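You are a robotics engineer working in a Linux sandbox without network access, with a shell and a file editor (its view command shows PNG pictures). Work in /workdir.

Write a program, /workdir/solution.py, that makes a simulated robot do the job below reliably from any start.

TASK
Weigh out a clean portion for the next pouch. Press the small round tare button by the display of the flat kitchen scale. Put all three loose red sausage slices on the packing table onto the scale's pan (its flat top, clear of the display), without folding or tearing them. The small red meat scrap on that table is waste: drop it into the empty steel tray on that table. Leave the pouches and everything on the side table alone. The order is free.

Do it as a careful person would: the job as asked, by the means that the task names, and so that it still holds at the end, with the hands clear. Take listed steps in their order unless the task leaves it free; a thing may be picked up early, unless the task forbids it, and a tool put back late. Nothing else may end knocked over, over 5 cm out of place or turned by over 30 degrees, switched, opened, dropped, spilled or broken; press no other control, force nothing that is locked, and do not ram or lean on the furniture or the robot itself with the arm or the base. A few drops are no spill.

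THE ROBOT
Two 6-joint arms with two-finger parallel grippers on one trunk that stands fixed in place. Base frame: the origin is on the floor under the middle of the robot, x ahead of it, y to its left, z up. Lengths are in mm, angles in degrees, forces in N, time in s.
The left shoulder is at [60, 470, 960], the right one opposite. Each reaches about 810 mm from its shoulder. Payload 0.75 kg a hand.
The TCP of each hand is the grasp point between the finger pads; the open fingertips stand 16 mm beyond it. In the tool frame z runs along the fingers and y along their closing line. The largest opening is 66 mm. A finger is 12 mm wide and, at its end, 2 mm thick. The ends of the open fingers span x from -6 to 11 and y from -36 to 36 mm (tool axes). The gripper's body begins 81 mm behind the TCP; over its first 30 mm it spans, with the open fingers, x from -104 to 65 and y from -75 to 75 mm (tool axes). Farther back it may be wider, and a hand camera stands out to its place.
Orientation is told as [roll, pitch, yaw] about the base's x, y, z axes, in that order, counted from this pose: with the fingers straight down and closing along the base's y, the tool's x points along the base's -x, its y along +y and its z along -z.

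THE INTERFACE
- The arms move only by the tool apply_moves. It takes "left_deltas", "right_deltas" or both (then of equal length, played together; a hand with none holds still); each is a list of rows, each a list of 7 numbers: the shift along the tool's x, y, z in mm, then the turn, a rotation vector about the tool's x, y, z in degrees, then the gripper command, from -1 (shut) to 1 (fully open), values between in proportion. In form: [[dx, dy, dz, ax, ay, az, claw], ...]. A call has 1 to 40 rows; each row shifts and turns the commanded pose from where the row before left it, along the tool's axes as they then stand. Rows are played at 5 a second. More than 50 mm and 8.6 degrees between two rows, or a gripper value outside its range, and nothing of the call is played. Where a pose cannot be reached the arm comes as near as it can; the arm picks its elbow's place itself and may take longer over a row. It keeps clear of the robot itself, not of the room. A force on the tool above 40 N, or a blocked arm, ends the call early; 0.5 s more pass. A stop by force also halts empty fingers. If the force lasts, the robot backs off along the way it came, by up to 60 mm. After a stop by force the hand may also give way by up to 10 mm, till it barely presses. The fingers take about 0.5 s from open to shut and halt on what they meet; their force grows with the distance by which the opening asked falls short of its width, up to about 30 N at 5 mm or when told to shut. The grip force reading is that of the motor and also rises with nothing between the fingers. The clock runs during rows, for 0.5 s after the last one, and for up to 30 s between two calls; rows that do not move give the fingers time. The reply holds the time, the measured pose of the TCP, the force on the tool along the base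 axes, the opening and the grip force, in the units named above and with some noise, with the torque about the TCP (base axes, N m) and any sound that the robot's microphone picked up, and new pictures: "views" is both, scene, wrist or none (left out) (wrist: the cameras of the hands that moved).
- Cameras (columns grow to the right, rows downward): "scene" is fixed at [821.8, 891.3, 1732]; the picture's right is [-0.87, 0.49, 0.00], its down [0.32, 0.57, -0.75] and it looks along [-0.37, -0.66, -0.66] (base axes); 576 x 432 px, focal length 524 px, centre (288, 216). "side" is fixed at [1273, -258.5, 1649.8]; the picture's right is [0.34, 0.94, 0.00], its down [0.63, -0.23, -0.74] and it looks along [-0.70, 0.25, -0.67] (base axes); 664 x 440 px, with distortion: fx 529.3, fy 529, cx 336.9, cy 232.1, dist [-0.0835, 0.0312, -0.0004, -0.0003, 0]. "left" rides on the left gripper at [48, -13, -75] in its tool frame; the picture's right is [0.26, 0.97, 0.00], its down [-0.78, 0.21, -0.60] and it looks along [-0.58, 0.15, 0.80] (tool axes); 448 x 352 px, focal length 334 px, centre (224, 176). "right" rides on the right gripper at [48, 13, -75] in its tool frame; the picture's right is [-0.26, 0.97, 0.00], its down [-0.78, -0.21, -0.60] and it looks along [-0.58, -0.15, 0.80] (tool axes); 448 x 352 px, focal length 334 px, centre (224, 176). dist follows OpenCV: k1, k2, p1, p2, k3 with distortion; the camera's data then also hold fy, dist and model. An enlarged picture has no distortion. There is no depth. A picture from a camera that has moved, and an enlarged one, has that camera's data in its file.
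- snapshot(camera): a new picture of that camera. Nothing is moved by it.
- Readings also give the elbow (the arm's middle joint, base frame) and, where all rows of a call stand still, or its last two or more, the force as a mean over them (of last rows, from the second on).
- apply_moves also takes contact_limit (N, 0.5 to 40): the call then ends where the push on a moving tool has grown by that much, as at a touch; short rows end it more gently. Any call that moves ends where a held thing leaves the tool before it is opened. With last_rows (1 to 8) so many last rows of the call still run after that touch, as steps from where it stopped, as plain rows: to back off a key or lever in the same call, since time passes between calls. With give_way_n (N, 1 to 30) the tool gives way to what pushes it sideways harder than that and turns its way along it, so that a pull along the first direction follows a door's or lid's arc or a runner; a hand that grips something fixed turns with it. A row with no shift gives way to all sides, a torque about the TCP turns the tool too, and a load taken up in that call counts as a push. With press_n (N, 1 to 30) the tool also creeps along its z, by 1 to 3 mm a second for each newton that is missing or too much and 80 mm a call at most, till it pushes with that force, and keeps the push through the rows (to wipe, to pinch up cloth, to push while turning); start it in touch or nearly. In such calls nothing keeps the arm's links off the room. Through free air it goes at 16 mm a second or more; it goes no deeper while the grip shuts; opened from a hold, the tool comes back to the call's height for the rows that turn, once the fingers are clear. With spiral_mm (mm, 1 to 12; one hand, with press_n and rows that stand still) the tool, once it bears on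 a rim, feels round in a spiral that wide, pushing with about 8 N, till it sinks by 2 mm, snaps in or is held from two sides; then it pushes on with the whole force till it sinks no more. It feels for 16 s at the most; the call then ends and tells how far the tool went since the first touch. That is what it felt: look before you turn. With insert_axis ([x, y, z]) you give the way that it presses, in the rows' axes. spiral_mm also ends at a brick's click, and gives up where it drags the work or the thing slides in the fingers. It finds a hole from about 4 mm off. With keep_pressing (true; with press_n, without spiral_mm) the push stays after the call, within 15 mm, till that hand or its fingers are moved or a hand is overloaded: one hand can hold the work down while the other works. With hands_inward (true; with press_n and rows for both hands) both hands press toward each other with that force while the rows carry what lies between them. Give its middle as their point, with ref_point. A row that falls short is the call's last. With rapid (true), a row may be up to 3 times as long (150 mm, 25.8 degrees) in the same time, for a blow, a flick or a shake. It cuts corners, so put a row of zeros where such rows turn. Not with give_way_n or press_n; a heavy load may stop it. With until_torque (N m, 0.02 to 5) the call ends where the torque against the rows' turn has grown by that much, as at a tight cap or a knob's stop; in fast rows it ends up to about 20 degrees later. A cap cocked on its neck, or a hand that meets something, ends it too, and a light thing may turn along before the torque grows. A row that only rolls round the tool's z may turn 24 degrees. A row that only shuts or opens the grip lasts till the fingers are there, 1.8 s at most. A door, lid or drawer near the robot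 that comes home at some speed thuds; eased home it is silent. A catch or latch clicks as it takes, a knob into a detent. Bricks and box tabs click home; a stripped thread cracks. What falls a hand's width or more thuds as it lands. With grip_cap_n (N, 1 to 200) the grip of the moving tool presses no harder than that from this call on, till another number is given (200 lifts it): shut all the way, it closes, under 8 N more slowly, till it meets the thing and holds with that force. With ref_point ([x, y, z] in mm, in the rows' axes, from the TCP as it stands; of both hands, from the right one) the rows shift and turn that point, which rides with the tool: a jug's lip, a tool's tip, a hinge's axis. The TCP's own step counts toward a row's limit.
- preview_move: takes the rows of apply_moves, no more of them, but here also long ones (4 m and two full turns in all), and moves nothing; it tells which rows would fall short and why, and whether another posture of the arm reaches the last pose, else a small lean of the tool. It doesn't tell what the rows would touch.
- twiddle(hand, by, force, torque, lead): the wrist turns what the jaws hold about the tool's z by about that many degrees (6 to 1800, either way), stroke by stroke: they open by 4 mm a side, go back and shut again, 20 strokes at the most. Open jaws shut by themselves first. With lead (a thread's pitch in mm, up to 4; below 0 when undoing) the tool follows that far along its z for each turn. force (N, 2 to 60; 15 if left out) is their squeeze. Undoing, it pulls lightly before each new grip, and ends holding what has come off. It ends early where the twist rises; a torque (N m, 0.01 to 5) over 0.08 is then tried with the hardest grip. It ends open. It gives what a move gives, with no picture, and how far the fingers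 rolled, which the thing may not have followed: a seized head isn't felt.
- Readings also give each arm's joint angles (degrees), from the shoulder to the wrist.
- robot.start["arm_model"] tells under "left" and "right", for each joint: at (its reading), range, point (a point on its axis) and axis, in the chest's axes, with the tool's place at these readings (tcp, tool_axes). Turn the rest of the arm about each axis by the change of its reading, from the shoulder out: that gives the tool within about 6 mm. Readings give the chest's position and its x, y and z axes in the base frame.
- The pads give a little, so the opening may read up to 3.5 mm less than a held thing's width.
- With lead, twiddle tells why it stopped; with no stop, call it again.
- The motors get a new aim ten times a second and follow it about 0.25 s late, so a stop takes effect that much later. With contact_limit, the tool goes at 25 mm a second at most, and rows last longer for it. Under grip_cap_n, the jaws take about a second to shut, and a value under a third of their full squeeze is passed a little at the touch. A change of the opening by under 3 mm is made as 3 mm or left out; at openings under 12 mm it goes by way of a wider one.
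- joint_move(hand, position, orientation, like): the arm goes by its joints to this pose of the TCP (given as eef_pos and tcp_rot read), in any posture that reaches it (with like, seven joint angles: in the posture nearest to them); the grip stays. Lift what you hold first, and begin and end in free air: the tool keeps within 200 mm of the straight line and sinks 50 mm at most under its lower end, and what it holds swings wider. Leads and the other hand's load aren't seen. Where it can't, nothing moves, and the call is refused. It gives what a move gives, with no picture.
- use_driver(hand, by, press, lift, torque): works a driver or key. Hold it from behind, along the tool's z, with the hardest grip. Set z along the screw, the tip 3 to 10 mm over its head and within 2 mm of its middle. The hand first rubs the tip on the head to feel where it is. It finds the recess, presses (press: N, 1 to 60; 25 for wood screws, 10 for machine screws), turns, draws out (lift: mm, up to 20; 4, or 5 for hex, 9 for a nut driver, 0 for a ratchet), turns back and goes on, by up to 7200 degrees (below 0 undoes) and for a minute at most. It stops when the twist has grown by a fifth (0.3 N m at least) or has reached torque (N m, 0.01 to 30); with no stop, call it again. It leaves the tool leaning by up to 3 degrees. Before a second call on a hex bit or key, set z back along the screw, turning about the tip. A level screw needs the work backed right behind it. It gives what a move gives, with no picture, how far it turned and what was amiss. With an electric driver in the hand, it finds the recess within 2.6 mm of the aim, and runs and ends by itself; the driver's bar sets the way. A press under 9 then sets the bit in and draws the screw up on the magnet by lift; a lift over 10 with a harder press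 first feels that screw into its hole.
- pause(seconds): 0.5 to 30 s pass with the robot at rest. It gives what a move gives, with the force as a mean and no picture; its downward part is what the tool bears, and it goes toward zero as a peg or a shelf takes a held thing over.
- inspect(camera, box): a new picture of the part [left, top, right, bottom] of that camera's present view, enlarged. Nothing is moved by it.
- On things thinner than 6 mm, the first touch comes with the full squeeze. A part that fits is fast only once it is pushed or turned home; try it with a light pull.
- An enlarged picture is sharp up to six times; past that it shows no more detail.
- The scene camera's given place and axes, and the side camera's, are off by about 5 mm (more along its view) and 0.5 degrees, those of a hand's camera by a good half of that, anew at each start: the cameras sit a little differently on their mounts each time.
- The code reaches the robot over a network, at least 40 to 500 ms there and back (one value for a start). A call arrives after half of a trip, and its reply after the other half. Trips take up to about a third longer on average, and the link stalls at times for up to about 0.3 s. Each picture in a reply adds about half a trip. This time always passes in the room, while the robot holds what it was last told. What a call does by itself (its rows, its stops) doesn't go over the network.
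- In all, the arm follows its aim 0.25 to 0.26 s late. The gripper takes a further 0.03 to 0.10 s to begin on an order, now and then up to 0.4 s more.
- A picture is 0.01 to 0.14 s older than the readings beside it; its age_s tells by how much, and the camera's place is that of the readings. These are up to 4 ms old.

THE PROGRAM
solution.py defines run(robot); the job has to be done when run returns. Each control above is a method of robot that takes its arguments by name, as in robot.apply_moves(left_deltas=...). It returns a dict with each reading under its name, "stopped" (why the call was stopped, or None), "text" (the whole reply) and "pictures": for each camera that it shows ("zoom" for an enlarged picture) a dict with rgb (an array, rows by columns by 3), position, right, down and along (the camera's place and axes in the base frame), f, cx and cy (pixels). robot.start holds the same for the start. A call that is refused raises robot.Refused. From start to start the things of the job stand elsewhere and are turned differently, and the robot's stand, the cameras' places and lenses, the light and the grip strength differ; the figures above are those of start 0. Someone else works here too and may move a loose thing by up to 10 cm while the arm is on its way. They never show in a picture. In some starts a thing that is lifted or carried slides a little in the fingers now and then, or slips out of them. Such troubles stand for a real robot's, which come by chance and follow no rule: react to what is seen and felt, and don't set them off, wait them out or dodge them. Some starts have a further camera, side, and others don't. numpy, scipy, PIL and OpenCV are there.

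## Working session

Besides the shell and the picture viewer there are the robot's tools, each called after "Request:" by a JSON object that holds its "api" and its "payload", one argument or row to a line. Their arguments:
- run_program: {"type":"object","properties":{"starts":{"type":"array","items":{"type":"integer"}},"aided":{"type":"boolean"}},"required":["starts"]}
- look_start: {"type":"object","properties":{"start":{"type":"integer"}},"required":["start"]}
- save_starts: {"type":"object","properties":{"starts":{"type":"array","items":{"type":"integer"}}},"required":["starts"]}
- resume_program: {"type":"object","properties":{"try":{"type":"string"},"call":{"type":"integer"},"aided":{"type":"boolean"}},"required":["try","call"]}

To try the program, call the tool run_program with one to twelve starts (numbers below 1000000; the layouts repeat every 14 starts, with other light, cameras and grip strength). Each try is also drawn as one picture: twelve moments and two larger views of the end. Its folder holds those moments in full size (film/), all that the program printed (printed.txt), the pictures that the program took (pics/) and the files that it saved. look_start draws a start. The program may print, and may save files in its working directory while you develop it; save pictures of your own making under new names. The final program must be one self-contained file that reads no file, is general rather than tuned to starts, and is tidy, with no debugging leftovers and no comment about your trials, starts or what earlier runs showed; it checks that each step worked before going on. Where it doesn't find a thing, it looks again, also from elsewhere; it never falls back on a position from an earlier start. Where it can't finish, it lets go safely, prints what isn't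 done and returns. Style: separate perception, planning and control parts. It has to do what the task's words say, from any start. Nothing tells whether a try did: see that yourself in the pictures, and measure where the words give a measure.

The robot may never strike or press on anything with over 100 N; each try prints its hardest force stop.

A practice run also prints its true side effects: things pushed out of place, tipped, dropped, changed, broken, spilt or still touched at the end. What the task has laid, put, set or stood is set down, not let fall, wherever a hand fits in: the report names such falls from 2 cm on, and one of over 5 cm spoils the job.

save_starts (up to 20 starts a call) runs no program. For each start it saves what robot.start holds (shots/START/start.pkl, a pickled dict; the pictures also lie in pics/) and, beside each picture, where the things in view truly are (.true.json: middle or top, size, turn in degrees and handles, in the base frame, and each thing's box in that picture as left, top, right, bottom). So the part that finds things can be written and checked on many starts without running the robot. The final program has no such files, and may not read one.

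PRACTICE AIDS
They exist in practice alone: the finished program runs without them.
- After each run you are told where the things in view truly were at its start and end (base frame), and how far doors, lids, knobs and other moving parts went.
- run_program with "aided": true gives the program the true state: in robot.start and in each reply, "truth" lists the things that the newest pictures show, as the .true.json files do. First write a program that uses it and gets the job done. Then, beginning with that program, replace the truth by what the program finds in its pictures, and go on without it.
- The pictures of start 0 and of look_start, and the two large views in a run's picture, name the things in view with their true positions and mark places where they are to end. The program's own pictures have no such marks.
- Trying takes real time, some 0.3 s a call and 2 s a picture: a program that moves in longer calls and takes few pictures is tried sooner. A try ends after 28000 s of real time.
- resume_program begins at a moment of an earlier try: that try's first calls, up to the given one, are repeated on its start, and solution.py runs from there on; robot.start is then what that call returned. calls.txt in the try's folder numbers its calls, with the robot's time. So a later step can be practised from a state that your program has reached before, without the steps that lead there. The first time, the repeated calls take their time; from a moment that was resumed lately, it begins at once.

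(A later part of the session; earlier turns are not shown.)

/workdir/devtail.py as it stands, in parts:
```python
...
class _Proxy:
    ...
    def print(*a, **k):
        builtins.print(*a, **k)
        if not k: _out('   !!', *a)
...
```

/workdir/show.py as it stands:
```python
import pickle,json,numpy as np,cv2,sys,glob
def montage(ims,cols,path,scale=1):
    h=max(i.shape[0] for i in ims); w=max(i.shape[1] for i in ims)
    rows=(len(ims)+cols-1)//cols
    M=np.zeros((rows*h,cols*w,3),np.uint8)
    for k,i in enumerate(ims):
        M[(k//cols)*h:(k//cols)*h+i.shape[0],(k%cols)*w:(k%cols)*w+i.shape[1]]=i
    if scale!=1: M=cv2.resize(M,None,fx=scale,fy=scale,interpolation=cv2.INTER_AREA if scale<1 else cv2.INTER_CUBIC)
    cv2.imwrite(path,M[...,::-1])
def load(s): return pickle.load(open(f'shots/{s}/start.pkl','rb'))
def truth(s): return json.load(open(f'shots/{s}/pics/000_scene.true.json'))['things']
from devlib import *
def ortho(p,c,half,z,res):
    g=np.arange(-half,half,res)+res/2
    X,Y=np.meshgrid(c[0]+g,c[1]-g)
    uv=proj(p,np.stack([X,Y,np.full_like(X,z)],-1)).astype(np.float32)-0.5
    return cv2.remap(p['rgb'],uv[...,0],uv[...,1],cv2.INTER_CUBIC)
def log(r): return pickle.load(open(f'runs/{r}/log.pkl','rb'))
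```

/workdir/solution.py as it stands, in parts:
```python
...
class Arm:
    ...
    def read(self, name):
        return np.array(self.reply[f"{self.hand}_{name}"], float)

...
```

Request:
{"api": "run_program", "payload": {
  "starts": [133,134,135,136,137,138,139],
  "aided": false
}}

```text
start 133: the program ran to its end; ended at 303 s after 255 calls; force stops 0; side effects: none; picture: runs/025_start133/film.png
truly, at the start (base frame, mm): kitchen scale tare button middle [631.0, 335.0, 869.0], slid to -0.0 (shut 0.0, open 2.0); loose sausage slice middle [388.0, 240.0, 855.0]; kitchen scale pan top [527.0, 280.0, 868.0], turned 90.0 degrees; loose sausage slice middle [389.0, 320.0, 854.0]; loose sausage slice middle [360.0, 390.0, 853.0]; sausage scrap middle [409.0, -196.0, 852.0], turned -134.0 degrees; steel tray middle [584.0, -239.0, 870.0], turned 169.0 degrees; slice of the part-filled pouch middle [400.0, -61.0, 861.0]; slice of the part-filled pouch middle [407.0, -54.0, 854.0]; slice of the part-filled pouch middle [426.0, -46.0, 862.0]; part-filled pouch middle [418.0, -18.0, 861.0]; slice of the part-filled pouch middle [428.0, -28.0, 854.0]; slice of the part-filled pouch middle [445.0, -25.0, 862.0]; slice of the part-filled pouch middle [451.0, -5.0, 854.0]; slice of the part-filled pouch middle [462.0, -1.0, 861.0]; kitchen scale middle [545.0, 280.0, 859.0], turned 90.0 degrees
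truly, at the end (base frame, mm): kitchen scale tare button middle [631.0, 335.0, 869.0], slid to -0.0 (shut 0.0, open 2.0); loose sausage slice middle [522.0, 241.0, 873.0]; kitchen scale pan top [527.0, 280.0, 868.0], turned 90.0 degrees; loose sausage slice middle [523.0, 285.0, 872.0]; loose sausage slice middle [524.0, 324.0, 871.0]; sausage scrap middle [552.0, -227.0, 857.0], turned -92.0 degrees; steel tray middle [584.0, -239.0, 870.0], turned 169.0 degrees; slice of the part-filled pouch middle [400.0, -61.0, 861.0]; slice of the part-filled pouch middle [407.0, -54.0, 854.0]; slice of the part-filled pouch middle [426.0, -46.0, 862.0]; part-filled pouch middle [418.0, -18.0, 861.0]; slice of the part-filled pouch middle [428.0, -28.0, 854.0]; slice of the part-filled pouch middle [445.0, -25.0, 862.0]; slice of the part-filled pouch middle [451.0, -5.0, 854.0]; slice of the part-filled pouch middle [462.0, -1.0, 861.0]; kitchen scale middle [545.0, 280.0, 859.0], turned 90.0 degrees
truly, parts that move: kitchen scale tare button slides from 0 (shut) to 2 (open) mm: -0 at the start, -0 to 2 on the way, -0 at the end
Done: tared, three slices on the pan, scrap in the tray.

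start 134: the program ran to its end; ended at 289 s after 262 calls; force stops 0; side effects: none; picture: runs/025_start134/film.png
truly, at the start (base frame, mm): kitchen scale tare button middle [631.0, 335.0, 869.0], slid to -0.0 (shut 0.0, open 2.0); loose sausage slice middle [388.0, 240.0, 855.0]; kitchen scale pan top [527.0, 280.0, 868.0], turned 90.0 degrees; loose sausage slice middle [389.0, 320.0, 854.0]; loose sausage slice middle [360.0, 390.0, 853.0]; sausage scrap middle [334.0, -157.0, 852.0], turned -154.0 degrees; steel tray middle [617.0, -242.0, 870.0], turned 10.0 degrees; slice of the part-filled pouch middle [400.0, -61.0, 861.0]; slice of the part-filled pouch middle [426.0, -46.0, 862.0]; part-filled pouch middle [418.0, -18.0, 861.0]; slice of the part-filled pouch middle [428.0, -28.0, 854.0]; slice of the part-filled pouch middle [445.0, -25.0, 862.0]; slice of the part-filled pouch middle [451.0, -5.0, 854.0]; slice of the part-filled pouch middle [462.0, -1.0, 861.0]; kitchen scale middle [545.0, 280.0, 859.0], turned 90.0 degrees
truly, at the end (base frame, mm): kitchen scale tare button middle [631.0, 335.0, 869.0], slid to -0.0 (shut 0.0, open 2.0); loose sausage slice middle [525.0, 237.0, 873.0]; kitchen scale pan top [527.0, 279.0, 868.0], turned 90.0 degrees; loose sausage slice middle [524.0, 286.0, 872.0]; loose sausage slice middle [525.0, 333.0, 871.0]; sausage scrap middle [578.0, -256.0, 857.0], turned -154.0 degrees; steel tray middle [617.0, -242.0, 870.0], turned 10.0 degrees; slice of the part-filled pouch middle [400.0, -61.0, 861.0]; slice of the part-filled pouch middle [426.0, -46.0, 862.0]; part-filled pouch middle [418.0, -18.0, 861.0]; slice of the part-filled pouch middle [428.0, -28.0, 854.0]; slice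 of the part-filled pouch middle [445.0, -25.0, 862.0]; slice of the part-filled pouch middle [451.0, -5.0, 854.0]; slice of the part-filled pouch middle [462.0, -1.0, 861.0]; kitchen scale middle [545.0, 279.0, 859.0], turned 90.0 degrees
truly, parts that move: kitchen scale tare button slides from 0 (shut) to 2 (open) mm: -0 at the start, -0 to 2 on the way, -0 at the end
Done: tared, three slices on the pan, scrap in the tray.

start 135: the program ran to its end; ended at 263 s after 250 calls; force stops 0; side effects: none; picture: runs/025_start135/film.png
truly, at the start (base frame, mm): kitchen scale tare button middle [631.0, 335.0, 869.0], slid to -0.0 (shut 0.0, open 2.0); loose sausage slice middle [388.0, 240.0, 855.0]; kitchen scale pan top [527.0, 280.0, 868.0], turned 90.0 degrees; loose sausage slice middle [389.0, 320.0, 854.0]; loose sausage slice middle [360.0, 390.0, 853.0]; sausage scrap middle [378.0, -177.0, 852.0], turned -99.0 degrees; steel tray middle [592.0, -256.0, 870.0], turned 10.0 degrees; slice of the part-filled pouch middle [400.0, -61.0, 861.0]; slice of the part-filled pouch middle [426.0, -46.0, 862.0]; part-filled pouch middle [418.0, -18.0, 861.0]; slice of the part-filled pouch middle [428.0, -28.0, 854.0]; slice of the part-filled pouch middle [445.0, -25.0, 862.0]; slice of the part-filled pouch middle [451.0, -4.0, 854.0]; slice of the part-filled pouch middle [462.0, -1.0, 861.0]; top pouch of the fan middle [494.0, 502.0, 852.0]; lower pouch of the fan middle [497.0, 499.0, 850.0]
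truly, at the end (base frame, mm): kitchen scale tare button middle [631.0, 335.0, 869.0], slid to -0.0 (shut 0.0, open 2.0); loose sausage slice middle [524.0, 240.0, 873.0]; kitchen scale pan top [527.0, 280.0, 868.0], turned 90.0 degrees; loose sausage slice middle [524.0, 287.0, 872.0]; loose sausage slice middle [524.0, 328.0, 871.0]; sausage scrap middle [559.0, -258.0, 857.0], turned -154.0 degrees; steel tray middle [592.0, -256.0, 870.0], turned 10.0 degrees; slice of the part-filled pouch middle [400.0, -61.0, 861.0]; slice of the part-filled pouch middle [407.0, -54.0, 854.0]; slice of the part-filled pouch middle [426.0, -46.0, 862.0]; part-filled pouch middle [418.0, -18.0, 861.0]; slice of the part-filled pouch middle [428.0, -28.0, 854.0]; slice of the part-filled pouch middle [445.0, -25.0, 862.0]; slice of the part-filled pouch middle [451.0, -4.0, 854.0]; slice of the part-filled pouch middle [462.0, -1.0, 861.0]; top pouch of the fan middle [494.0, 502.0, 852.0]
truly, parts that move: kitchen scale tare button slides from 0 (shut) to 2 (open) mm: -0 at the start, -0 to 2 on the way, -0 at the end
Done: tared, three slices on the pan, scrap in the tray.

start 136: the program ran to its end; ended at 299 s after 255 calls; force stops 0; side effects: none; picture: runs/025_start136/film.png
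truly, at the start (base frame, mm): kitchen scale tare button middle [631.0, 335.0, 869.0], slid to -0.0 (shut 0.0, open 2.0); loose sausage slice middle [388.0, 240.0, 855.0]; kitchen scale pan top [527.0, 280.0, 868.0], turned 90.0 degrees; loose sausage slice middle [389.0, 320.0, 854.0]; loose sausage slice middle [360.0, 390.0, 853.0]; sausage scrap middle [379.0, -289.0, 852.0], turned -131.0 degrees; steel tray middle [540.0, -225.0, 870.0], turned 0.0 degrees; slice of the part-filled pouch middle [400.0, -61.0, 861.0]; slice of the part-filled pouch middle [426.0, -46.0, 862.0]; part-filled pouch middle [418.0, -18.0, 861.0]; slice of the part-filled pouch middle [428.0, -28.0, 854.0]; slice of the part-filled pouch middle [445.0, -25.0, 862.0]; slice of the part-filled pouch middle [462.0, -1.0, 861.0]; sealed sausage pack middle [598.0, 758.0, 865.0], turned -173.0 degrees; sealed sausage pack middle [595.0, 845.0, 894.0], turned 4.0 degrees; top pouch of the fan middle [494.0, 502.0, 852.0]
truly, at the end (base frame, mm): kitchen scale tare button middle [631.0, 335.0, 869.0], slid to -0.0 (shut 0.0, open 2.0); loose sausage slice middle [521.0, 240.0, 873.0]; kitchen scale pan top [527.0, 280.0, 868.0], turned 90.0 degrees; loose sausage slice middle [522.0, 285.0, 872.0]; loose sausage slice middle [525.0, 330.0, 871.0]; sausage scrap middle [512.0, -248.0, 857.0], turned -159.0 degrees; steel tray middle [540.0, -225.0, 870.0], turned 0.0 degrees; slice of the part-filled pouch middle [400.0, -61.0, 861.0]; slice of the part-filled pouch middle [426.0, -46.0, 862.0]; part-filled pouch middle [418.0, -18.0, 861.0]; slice of the part-filled pouch middle [428.0, -28.0, 854.0]; slice of the part-filled pouch middle [445.0, -25.0, 862.0]; slice of the part-filled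 pouch middle [462.0, -1.0, 861.0]; sealed sausage pack middle [598.0, 758.0, 865.0], turned -173.0 degrees; sealed sausage pack middle [595.0, 845.0, 894.0], turned 4.0 degrees; top pouch of the fan middle [494.0, 502.0, 852.0]
truly, parts that move: kitchen scale tare button slides from 0 (shut) to 2 (open) mm: -0 at the start, -0 to 2 on the way, -0 at the end
Done: tared, three slices on the pan, scrap in the tray.

start 137: the program ran to its end; ended at 359 s after 299 calls; force stops 0; side effects: none; picture: runs/025_start137/film.png
truly, at the start (base frame, mm): kitchen scale tare button middle [681.0, 285.0, 869.0], slid to -0.0 (shut 0.0, open 2.0); loose sausage slice middle [438.0, 190.0, 855.0]; kitchen scale pan top [577.0, 230.0, 868.0], turned 90.0 degrees; loose sausage slice middle [439.0, 270.0, 854.0]; loose sausage slice middle [410.0, 340.0, 853.0]; sausage scrap middle [367.0, -269.0, 852.0], turned -123.0 degrees; steel tray middle [640.0, -307.0, 870.0], turned -19.0 degrees; slice of the part-filled pouch middle [450.0, -111.0, 861.0]; slice of the part-filled pouch middle [457.0, -104.0, 854.0]; slice of the part-filled pouch middle [476.0, -96.0, 862.0]; part-filled pouch middle [468.0, -68.0, 861.0]; slice of the part-filled pouch middle [478.0, -78.0, 854.0]; slice of the part-filled pouch middle [495.0, -75.0, 862.0]; slice of the part-filled pouch middle [501.0, -54.0, 854.0]; slice of the part-filled pouch middle [512.0, -51.0, 861.0]; top pouch of the fan middle [544.0, 452.0, 852.0]
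truly, at the end (base frame, mm): kitchen scale tare button middle [681.0, 285.0, 869.0], slid to -0.0 (shut 0.0, open 2.0); loose sausage slice middle [566.0, 181.0, 873.0]; kitchen scale pan top [577.0, 230.0, 868.0], turned 90.0 degrees; loose sausage slice middle [569.0, 227.0, 872.0]; loose sausage slice middle [572.0, 272.0, 871.0]; sausage scrap middle [612.0, -305.0, 857.0], turned -163.0 degrees; steel tray middle [640.0, -307.0, 870.0], turned -19.0 degrees; slice of the part-filled pouch middle [450.0, -111.0, 861.0]; slice of the part-filled pouch middle [457.0, -104.0, 854.0]; slice of the part-filled pouch middle [476.0, -96.0, 862.0]; part-filled pouch middle [468.0, -68.0, 861.0]; slice of the part-filled pouch middle [478.0, -78.0, 854.0]; slice of the part-filled pouch middle [495.0, -75.0, 862.0]; slice of the part-filled pouch middle [501.0, -54.0, 854.0]; slice of the part-filled pouch middle [512.0, -51.0, 861.0]; top pouch of the fan middle [544.0, 452.0, 852.0]
truly, parts that move: kitchen scale tare button slides from 0 (shut) to 2 (open) mm: -0 at the start, -0 to 2 on the way, -0 at the end
scrap: the move was stopped: stopped in row 1 (right hand): the held thing left the tool; the commanded pose is now the measured one
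Done: tared, three slices on the pan, scrap in the tray.

start 138: the program ran to its end; ended at 318 s after 291 calls; force stops 0; side effects: none; picture: runs/025_start138/film.png
truly, at the start (base frame, mm): kitchen scale tare button middle [631.0, 285.0, 869.0], slid to -0.0 (shut 0.0, open 2.0); loose sausage slice middle [388.0, 190.0, 855.0]; kitchen scale pan top [527.0, 230.0, 868.0], turned 90.0 degrees; loose sausage slice middle [389.0, 270.0, 854.0]; loose sausage slice middle [360.0, 340.0, 853.0]; sausage scrap middle [343.0, -333.0, 852.0], turned -105.0 degrees; steel tray middle [608.0, -311.0, 870.0], turned 171.0 degrees; slice of the part-filled pouch middle [400.0, -111.0, 861.0]; slice of the part-filled pouch middle [426.0, -96.0, 862.0]; part-filled pouch middle [418.0, -68.0, 861.0]; slice of the part-filled pouch middle [428.0, -78.0, 854.0]; slice of the part-filled pouch middle [445.0, -75.0, 862.0]; slice of the part-filled pouch middle [451.0, -54.0, 854.0]; slice of the part-filled pouch middle [462.0, -51.0, 861.0]; sealed sausage pack middle [595.0, 795.0, 894.0], turned 4.0 degrees; sealed sausage pack middle [598.0, 708.0, 865.0], turned -173.0 degrees
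truly, at the end (base frame, mm): kitchen scale tare button middle [631.0, 285.0, 869.0], slid to -0.0 (shut 0.0, open 2.0); loose sausage slice middle [523.0, 189.0, 873.0]; kitchen scale pan top [527.0, 230.0, 868.0], turned 90.0 degrees; loose sausage slice middle [523.0, 242.0, 872.0]; loose sausage slice middle [523.0, 290.0, 871.0]; sausage scrap middle [569.0, -316.0, 857.0], turned -164.0 degrees; steel tray middle [608.0, -311.0, 870.0], turned 171.0 degrees; slice of the part-filled pouch middle [400.0, -111.0, 861.0]; slice of the part-filled pouch middle [407.0, -104.0, 854.0]; slice of the part-filled pouch middle [426.0, -96.0, 862.0]; part-filled pouch middle [418.0, -68.0, 861.0]; slice of the part-filled pouch middle [428.0, -78.0, 854.0]; slice of the part-filled pouch middle [445.0, -75.0, 862.0]; slice of the part-filled pouch middle [451.0, -54.0, 854.0]; slice of the part-filled pouch middle [462.0, -51.0, 861.0]; sealed sausage pack middle [595.0, 795.0, 894.0], turned 4.0 degrees
truly, parts that move: kitchen scale tare button slides from 0 (shut) to 2 (open) mm: -0 at the start, -0 to 2 on the way, -0 at the end
slices: the move was stopped: stopped in row 1 (left hand): the held thing left the tool; the commanded pose is now the measured one
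Done: tared, three slices on the pan, scrap in the tray.

start 139: the program ran to its end; ended at 289 s after 255 calls; force stops 0; side effects: none; picture: runs/025_start139/film.png
truly, at the start (base frame, mm): kitchen scale tare button middle [631.0, 335.0, 869.0], slid to -0.0 (shut 0.0, open 2.0); loose sausage slice middle [388.0, 240.0, 855.0]; kitchen scale pan top [527.0, 280.0, 868.0], turned 90.0 degrees; loose sausage slice middle [389.0, 320.0, 854.0]; loose sausage slice middle [360.0, 390.0, 853.0]; sausage scrap middle [358.0, -261.0, 852.0], turned 44.0 degrees; steel tray middle [613.0, -256.0, 870.0], turned 161.0 degrees; slice of the part-filled pouch middle [400.0, -61.0, 861.0]; slice of the part-filled pouch middle [426.0, -46.0, 862.0]; part-filled pouch middle [418.0, -18.0, 861.0]; slice of the part-filled pouch middle [428.0, -28.0, 854.0]; slice of the part-filled pouch middle [445.0, -25.0, 862.0]; slice of the part-filled pouch middle [451.0, -5.0, 854.0]; slice of the part-filled pouch middle [462.0, -1.0, 861.0]; kitchen scale middle [545.0, 280.0, 859.0], turned 90.0 degrees
truly, at the end (base frame, mm): kitchen scale tare button middle [631.0, 335.0, 869.0], slid to -0.0 (shut 0.0, open 2.0); loose sausage slice middle [517.0, 242.0, 873.0]; kitchen scale pan top [527.0, 280.0, 868.0], turned 90.0 degrees; loose sausage slice middle [521.0, 289.0, 872.0]; loose sausage slice middle [520.0, 331.0, 871.0]; sausage scrap middle [589.0, -244.0, 857.0], turned 29.0 degrees; steel tray middle [613.0, -256.0, 870.0], turned 161.0 degrees; slice of the part-filled pouch middle [400.0, -61.0, 861.0]; slice of the part-filled pouch middle [426.0, -46.0, 862.0]; part-filled pouch middle [418.0, -18.0, 861.0]; slice of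 the part-filled pouch middle [428.0, -28.0, 854.0]; slice of the part-filled pouch middle [445.0, -25.0, 862.0]; slice of the part-filled pouch middle [462.0, -1.0, 861.0]; kitchen scale middle [545.0, 280.0, 859.0], turned 90.0 degrees
truly, parts that move: kitchen scale tare button slides from 0 (shut) to 2 (open) mm: -0 at the start, -0 to 2 on the way, -0 at the end
Done: tared, three slices on the pan, scrap in the tray.
```

```bash
cd /workdir && python3 margins2.py runs/024_start* runs/025_start* && python3 - <<'EOF'
from show import *
ims=[]
for r in sorted(glob.glob('runs/024_start*')+glob.glob('runs/025_start*')):
    f=sorted(glob.glob(r+'/pics/*right.png'))[-1]
    im=cv2.imread(f)[...,::-1].copy(); cv2.putText(im,r[9:],(4,28),0,1.0,(255,255,0),2); ims.append(im)
montage(ims,5,'v/b.png',0.75)
EOF
md5sum solution.py; grep -n -i "open(\|pickle\|truth\|debug\|start [0-9]" solution.py
```

```text
024_start126 [ -4. -41.] 97x32 a1 m14.8 | [-4.  5.] 89x30 a2 m22.3 | [-2. 44.] 59x23 a-1 m17.6 gaps [15.3, 12.4]
024_start127 [  3. -38.] 96x33 a4 m17.2 | [1. 8.] 88x32 a1 m24.6 | [-3. 57.] 60x24 a0 m4.3 gaps [14.9, 20.1]
024_start128 [ -5. -41.] 95x32 a-2 m15.2 | [-5.  8.] 88x31 a-1 m21.5 | [-7. 53.] 59x23 a1 m9.4 gaps [17.8, 17.6]
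024_start129 [ -4. -43.] 96x32 a0 m13.0 | [-2.  3.] 89x32 a2 m23.7 | [-1. 45.] 59x23 a-0 m16.7 gaps [15.9, 14.1]
024_start130 [ -1. -39.] 96x32 a0 m17.3 | [-3.  8.] 88x31 a0 m23.4 | [-0. 52.] 60x23 a-2 m9.8 gaps [16.0, 16.9]
024_start131 [ -1. -41.] 96x32 a-1 m15.6 | [-2.  7.] 88x32 a0 m24.2 | [-1. 52.] 59x23 a-1 m9.9 gaps [16.6, 17.4]
024_start132 [  1. -40.] 96x32 a2 m15.6 | [-4.  7.] 89x31 a2 m21.8 | [-0. 52.] 61x22 a-0 m10.6 gaps [16.3, 17.2]
025_start133 [ -1. -40.] 95x33 a1 m15.9 | [-2.  5.] 88x32 a2 m23.7 | [-2. 44.] 60x23 a0 m17.6 gaps [13.6, 11.7]
025_start134 [  1. -43.] 96x33 a1 m13.1 | [-1.  6.] 89x31 a-0 m24.5 | [-1. 55.] 59x23 a-1 m6.9 gaps [18.1, 20.6]
025_start135 [  1. -41.] 96x33 a0 m15.7 | [-0.  7.] 88x31 a1 m25.6 | [-2. 49.] 61x22 a-0 m12.9 gaps [17.0, 15.2]
025_start136 [ -2. -40.] 95x33 a0 m16.2 | [-2.  5.] 88x31 a-1 m23.6 | [-1. 50.] 60x23 a-1 m11.3 gaps [13.9, 17.7]
025_start137 [ -1. -51.] 93x32 a-4 m5.0 | [ 1. -5.] 85x31 a-1 m26.5 | [ 3. 42.] 58x22 a-0 m20.2 gaps [15.1, 21.0]
025_start138 [ -0. -42.] 96x33 a-3 m13.1 | [-2. 11.] 88x32 a2 m23.9 | [-3. 61.] 60x23 a-0 m0.5 gaps [22.1, 21.9]
025_start139 [ -6. -39.] 95x33 a-1 m16.2 | [-4.  9.] 88x31 a1 m22.1 | [-5. 52.] 60x23 a1 m10.0 gaps [17.2, 14.9]
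c2ecf64f41eeb4ffe62c53ff2055a661  solution.py
```

View /workdir/v/a.png

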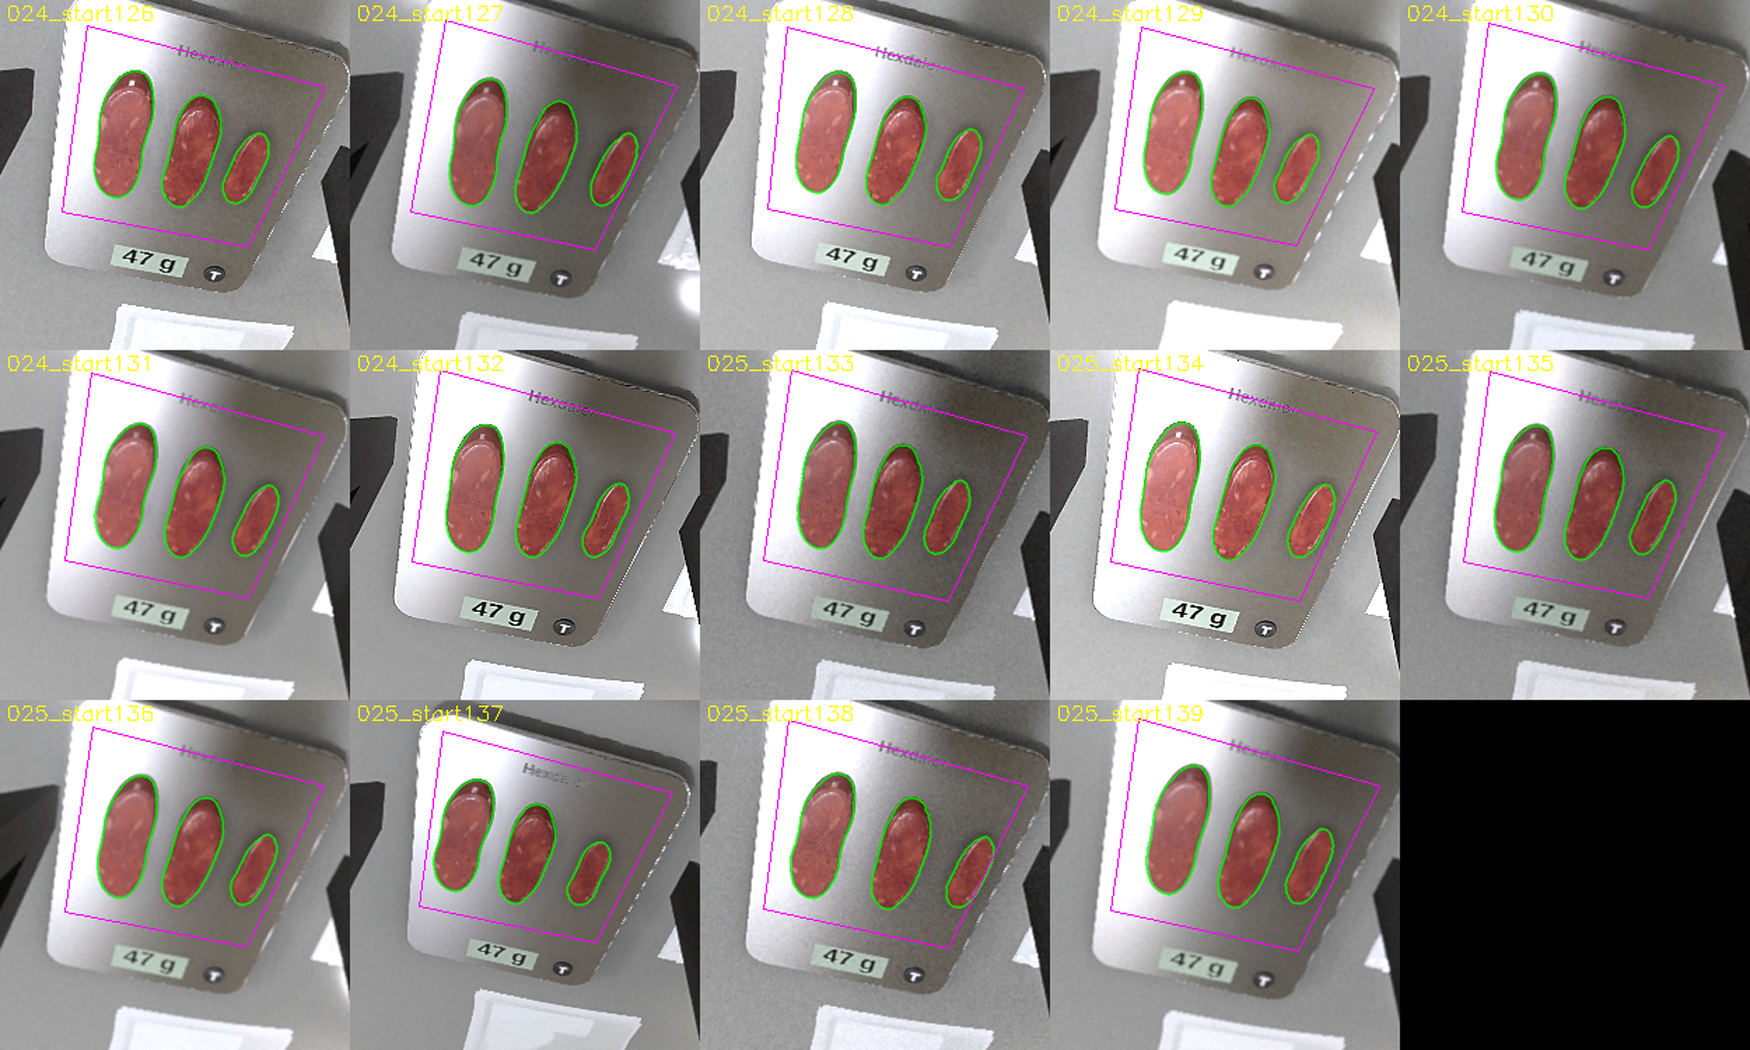

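View /workdir/v/b.png

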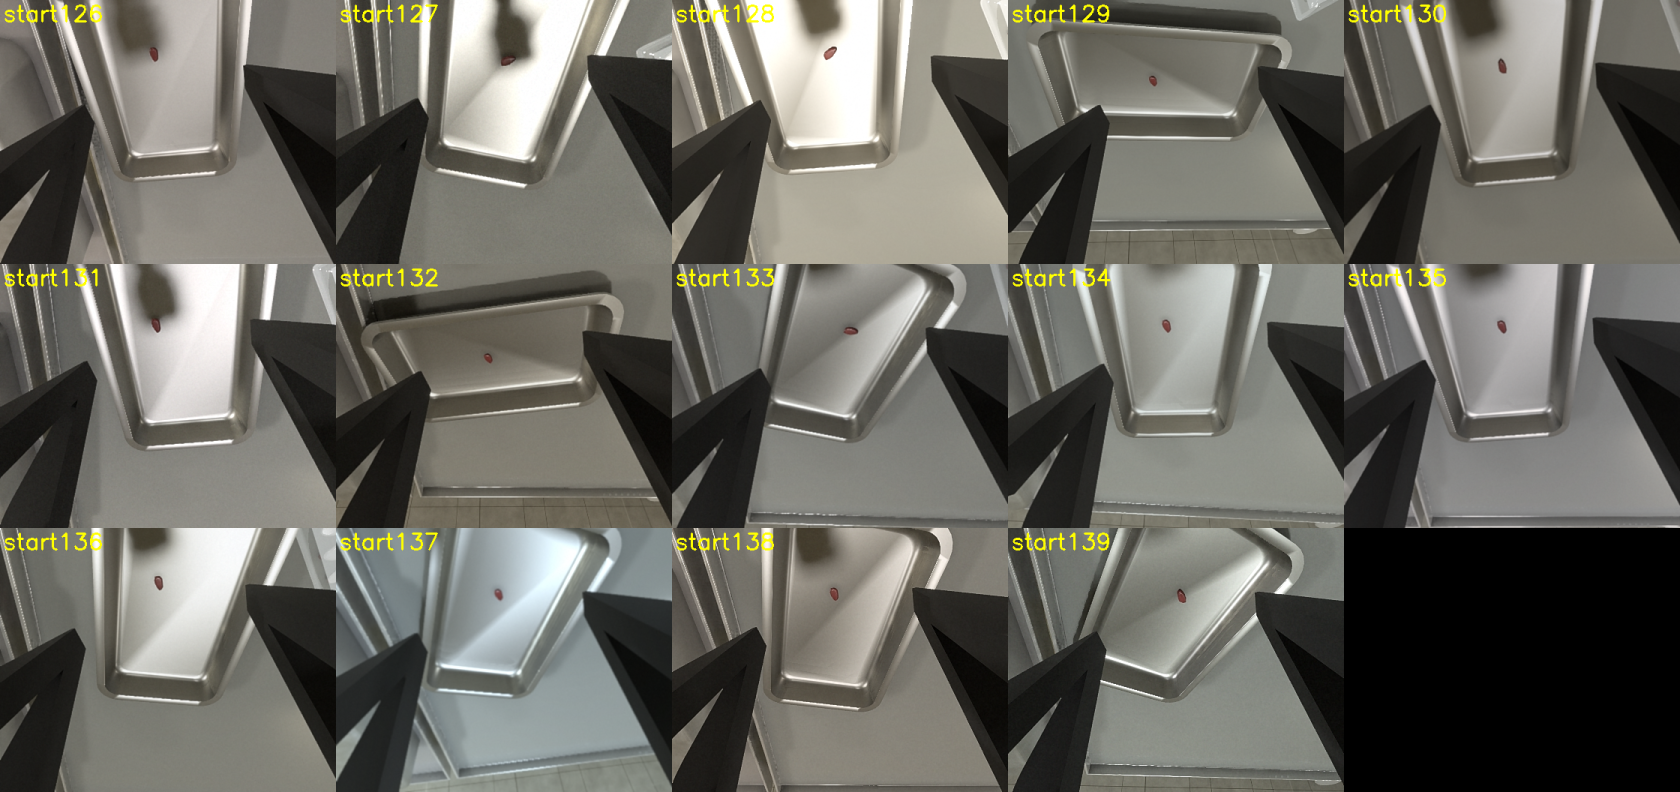

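```bash
cd /workdir && md5sum solution.py && wc -l solution.py && python3 -c "import ast;ast.parse(open('solution.py').read());print('parses')" && grep -nE "open\(|pickle|truth|imwrite|imread|np\.load|np\.save" solution.py
```

```text
c2ecf64f41eeb4ffe62c53ff2055a661  solution.py
1413 solution.py
parses
```

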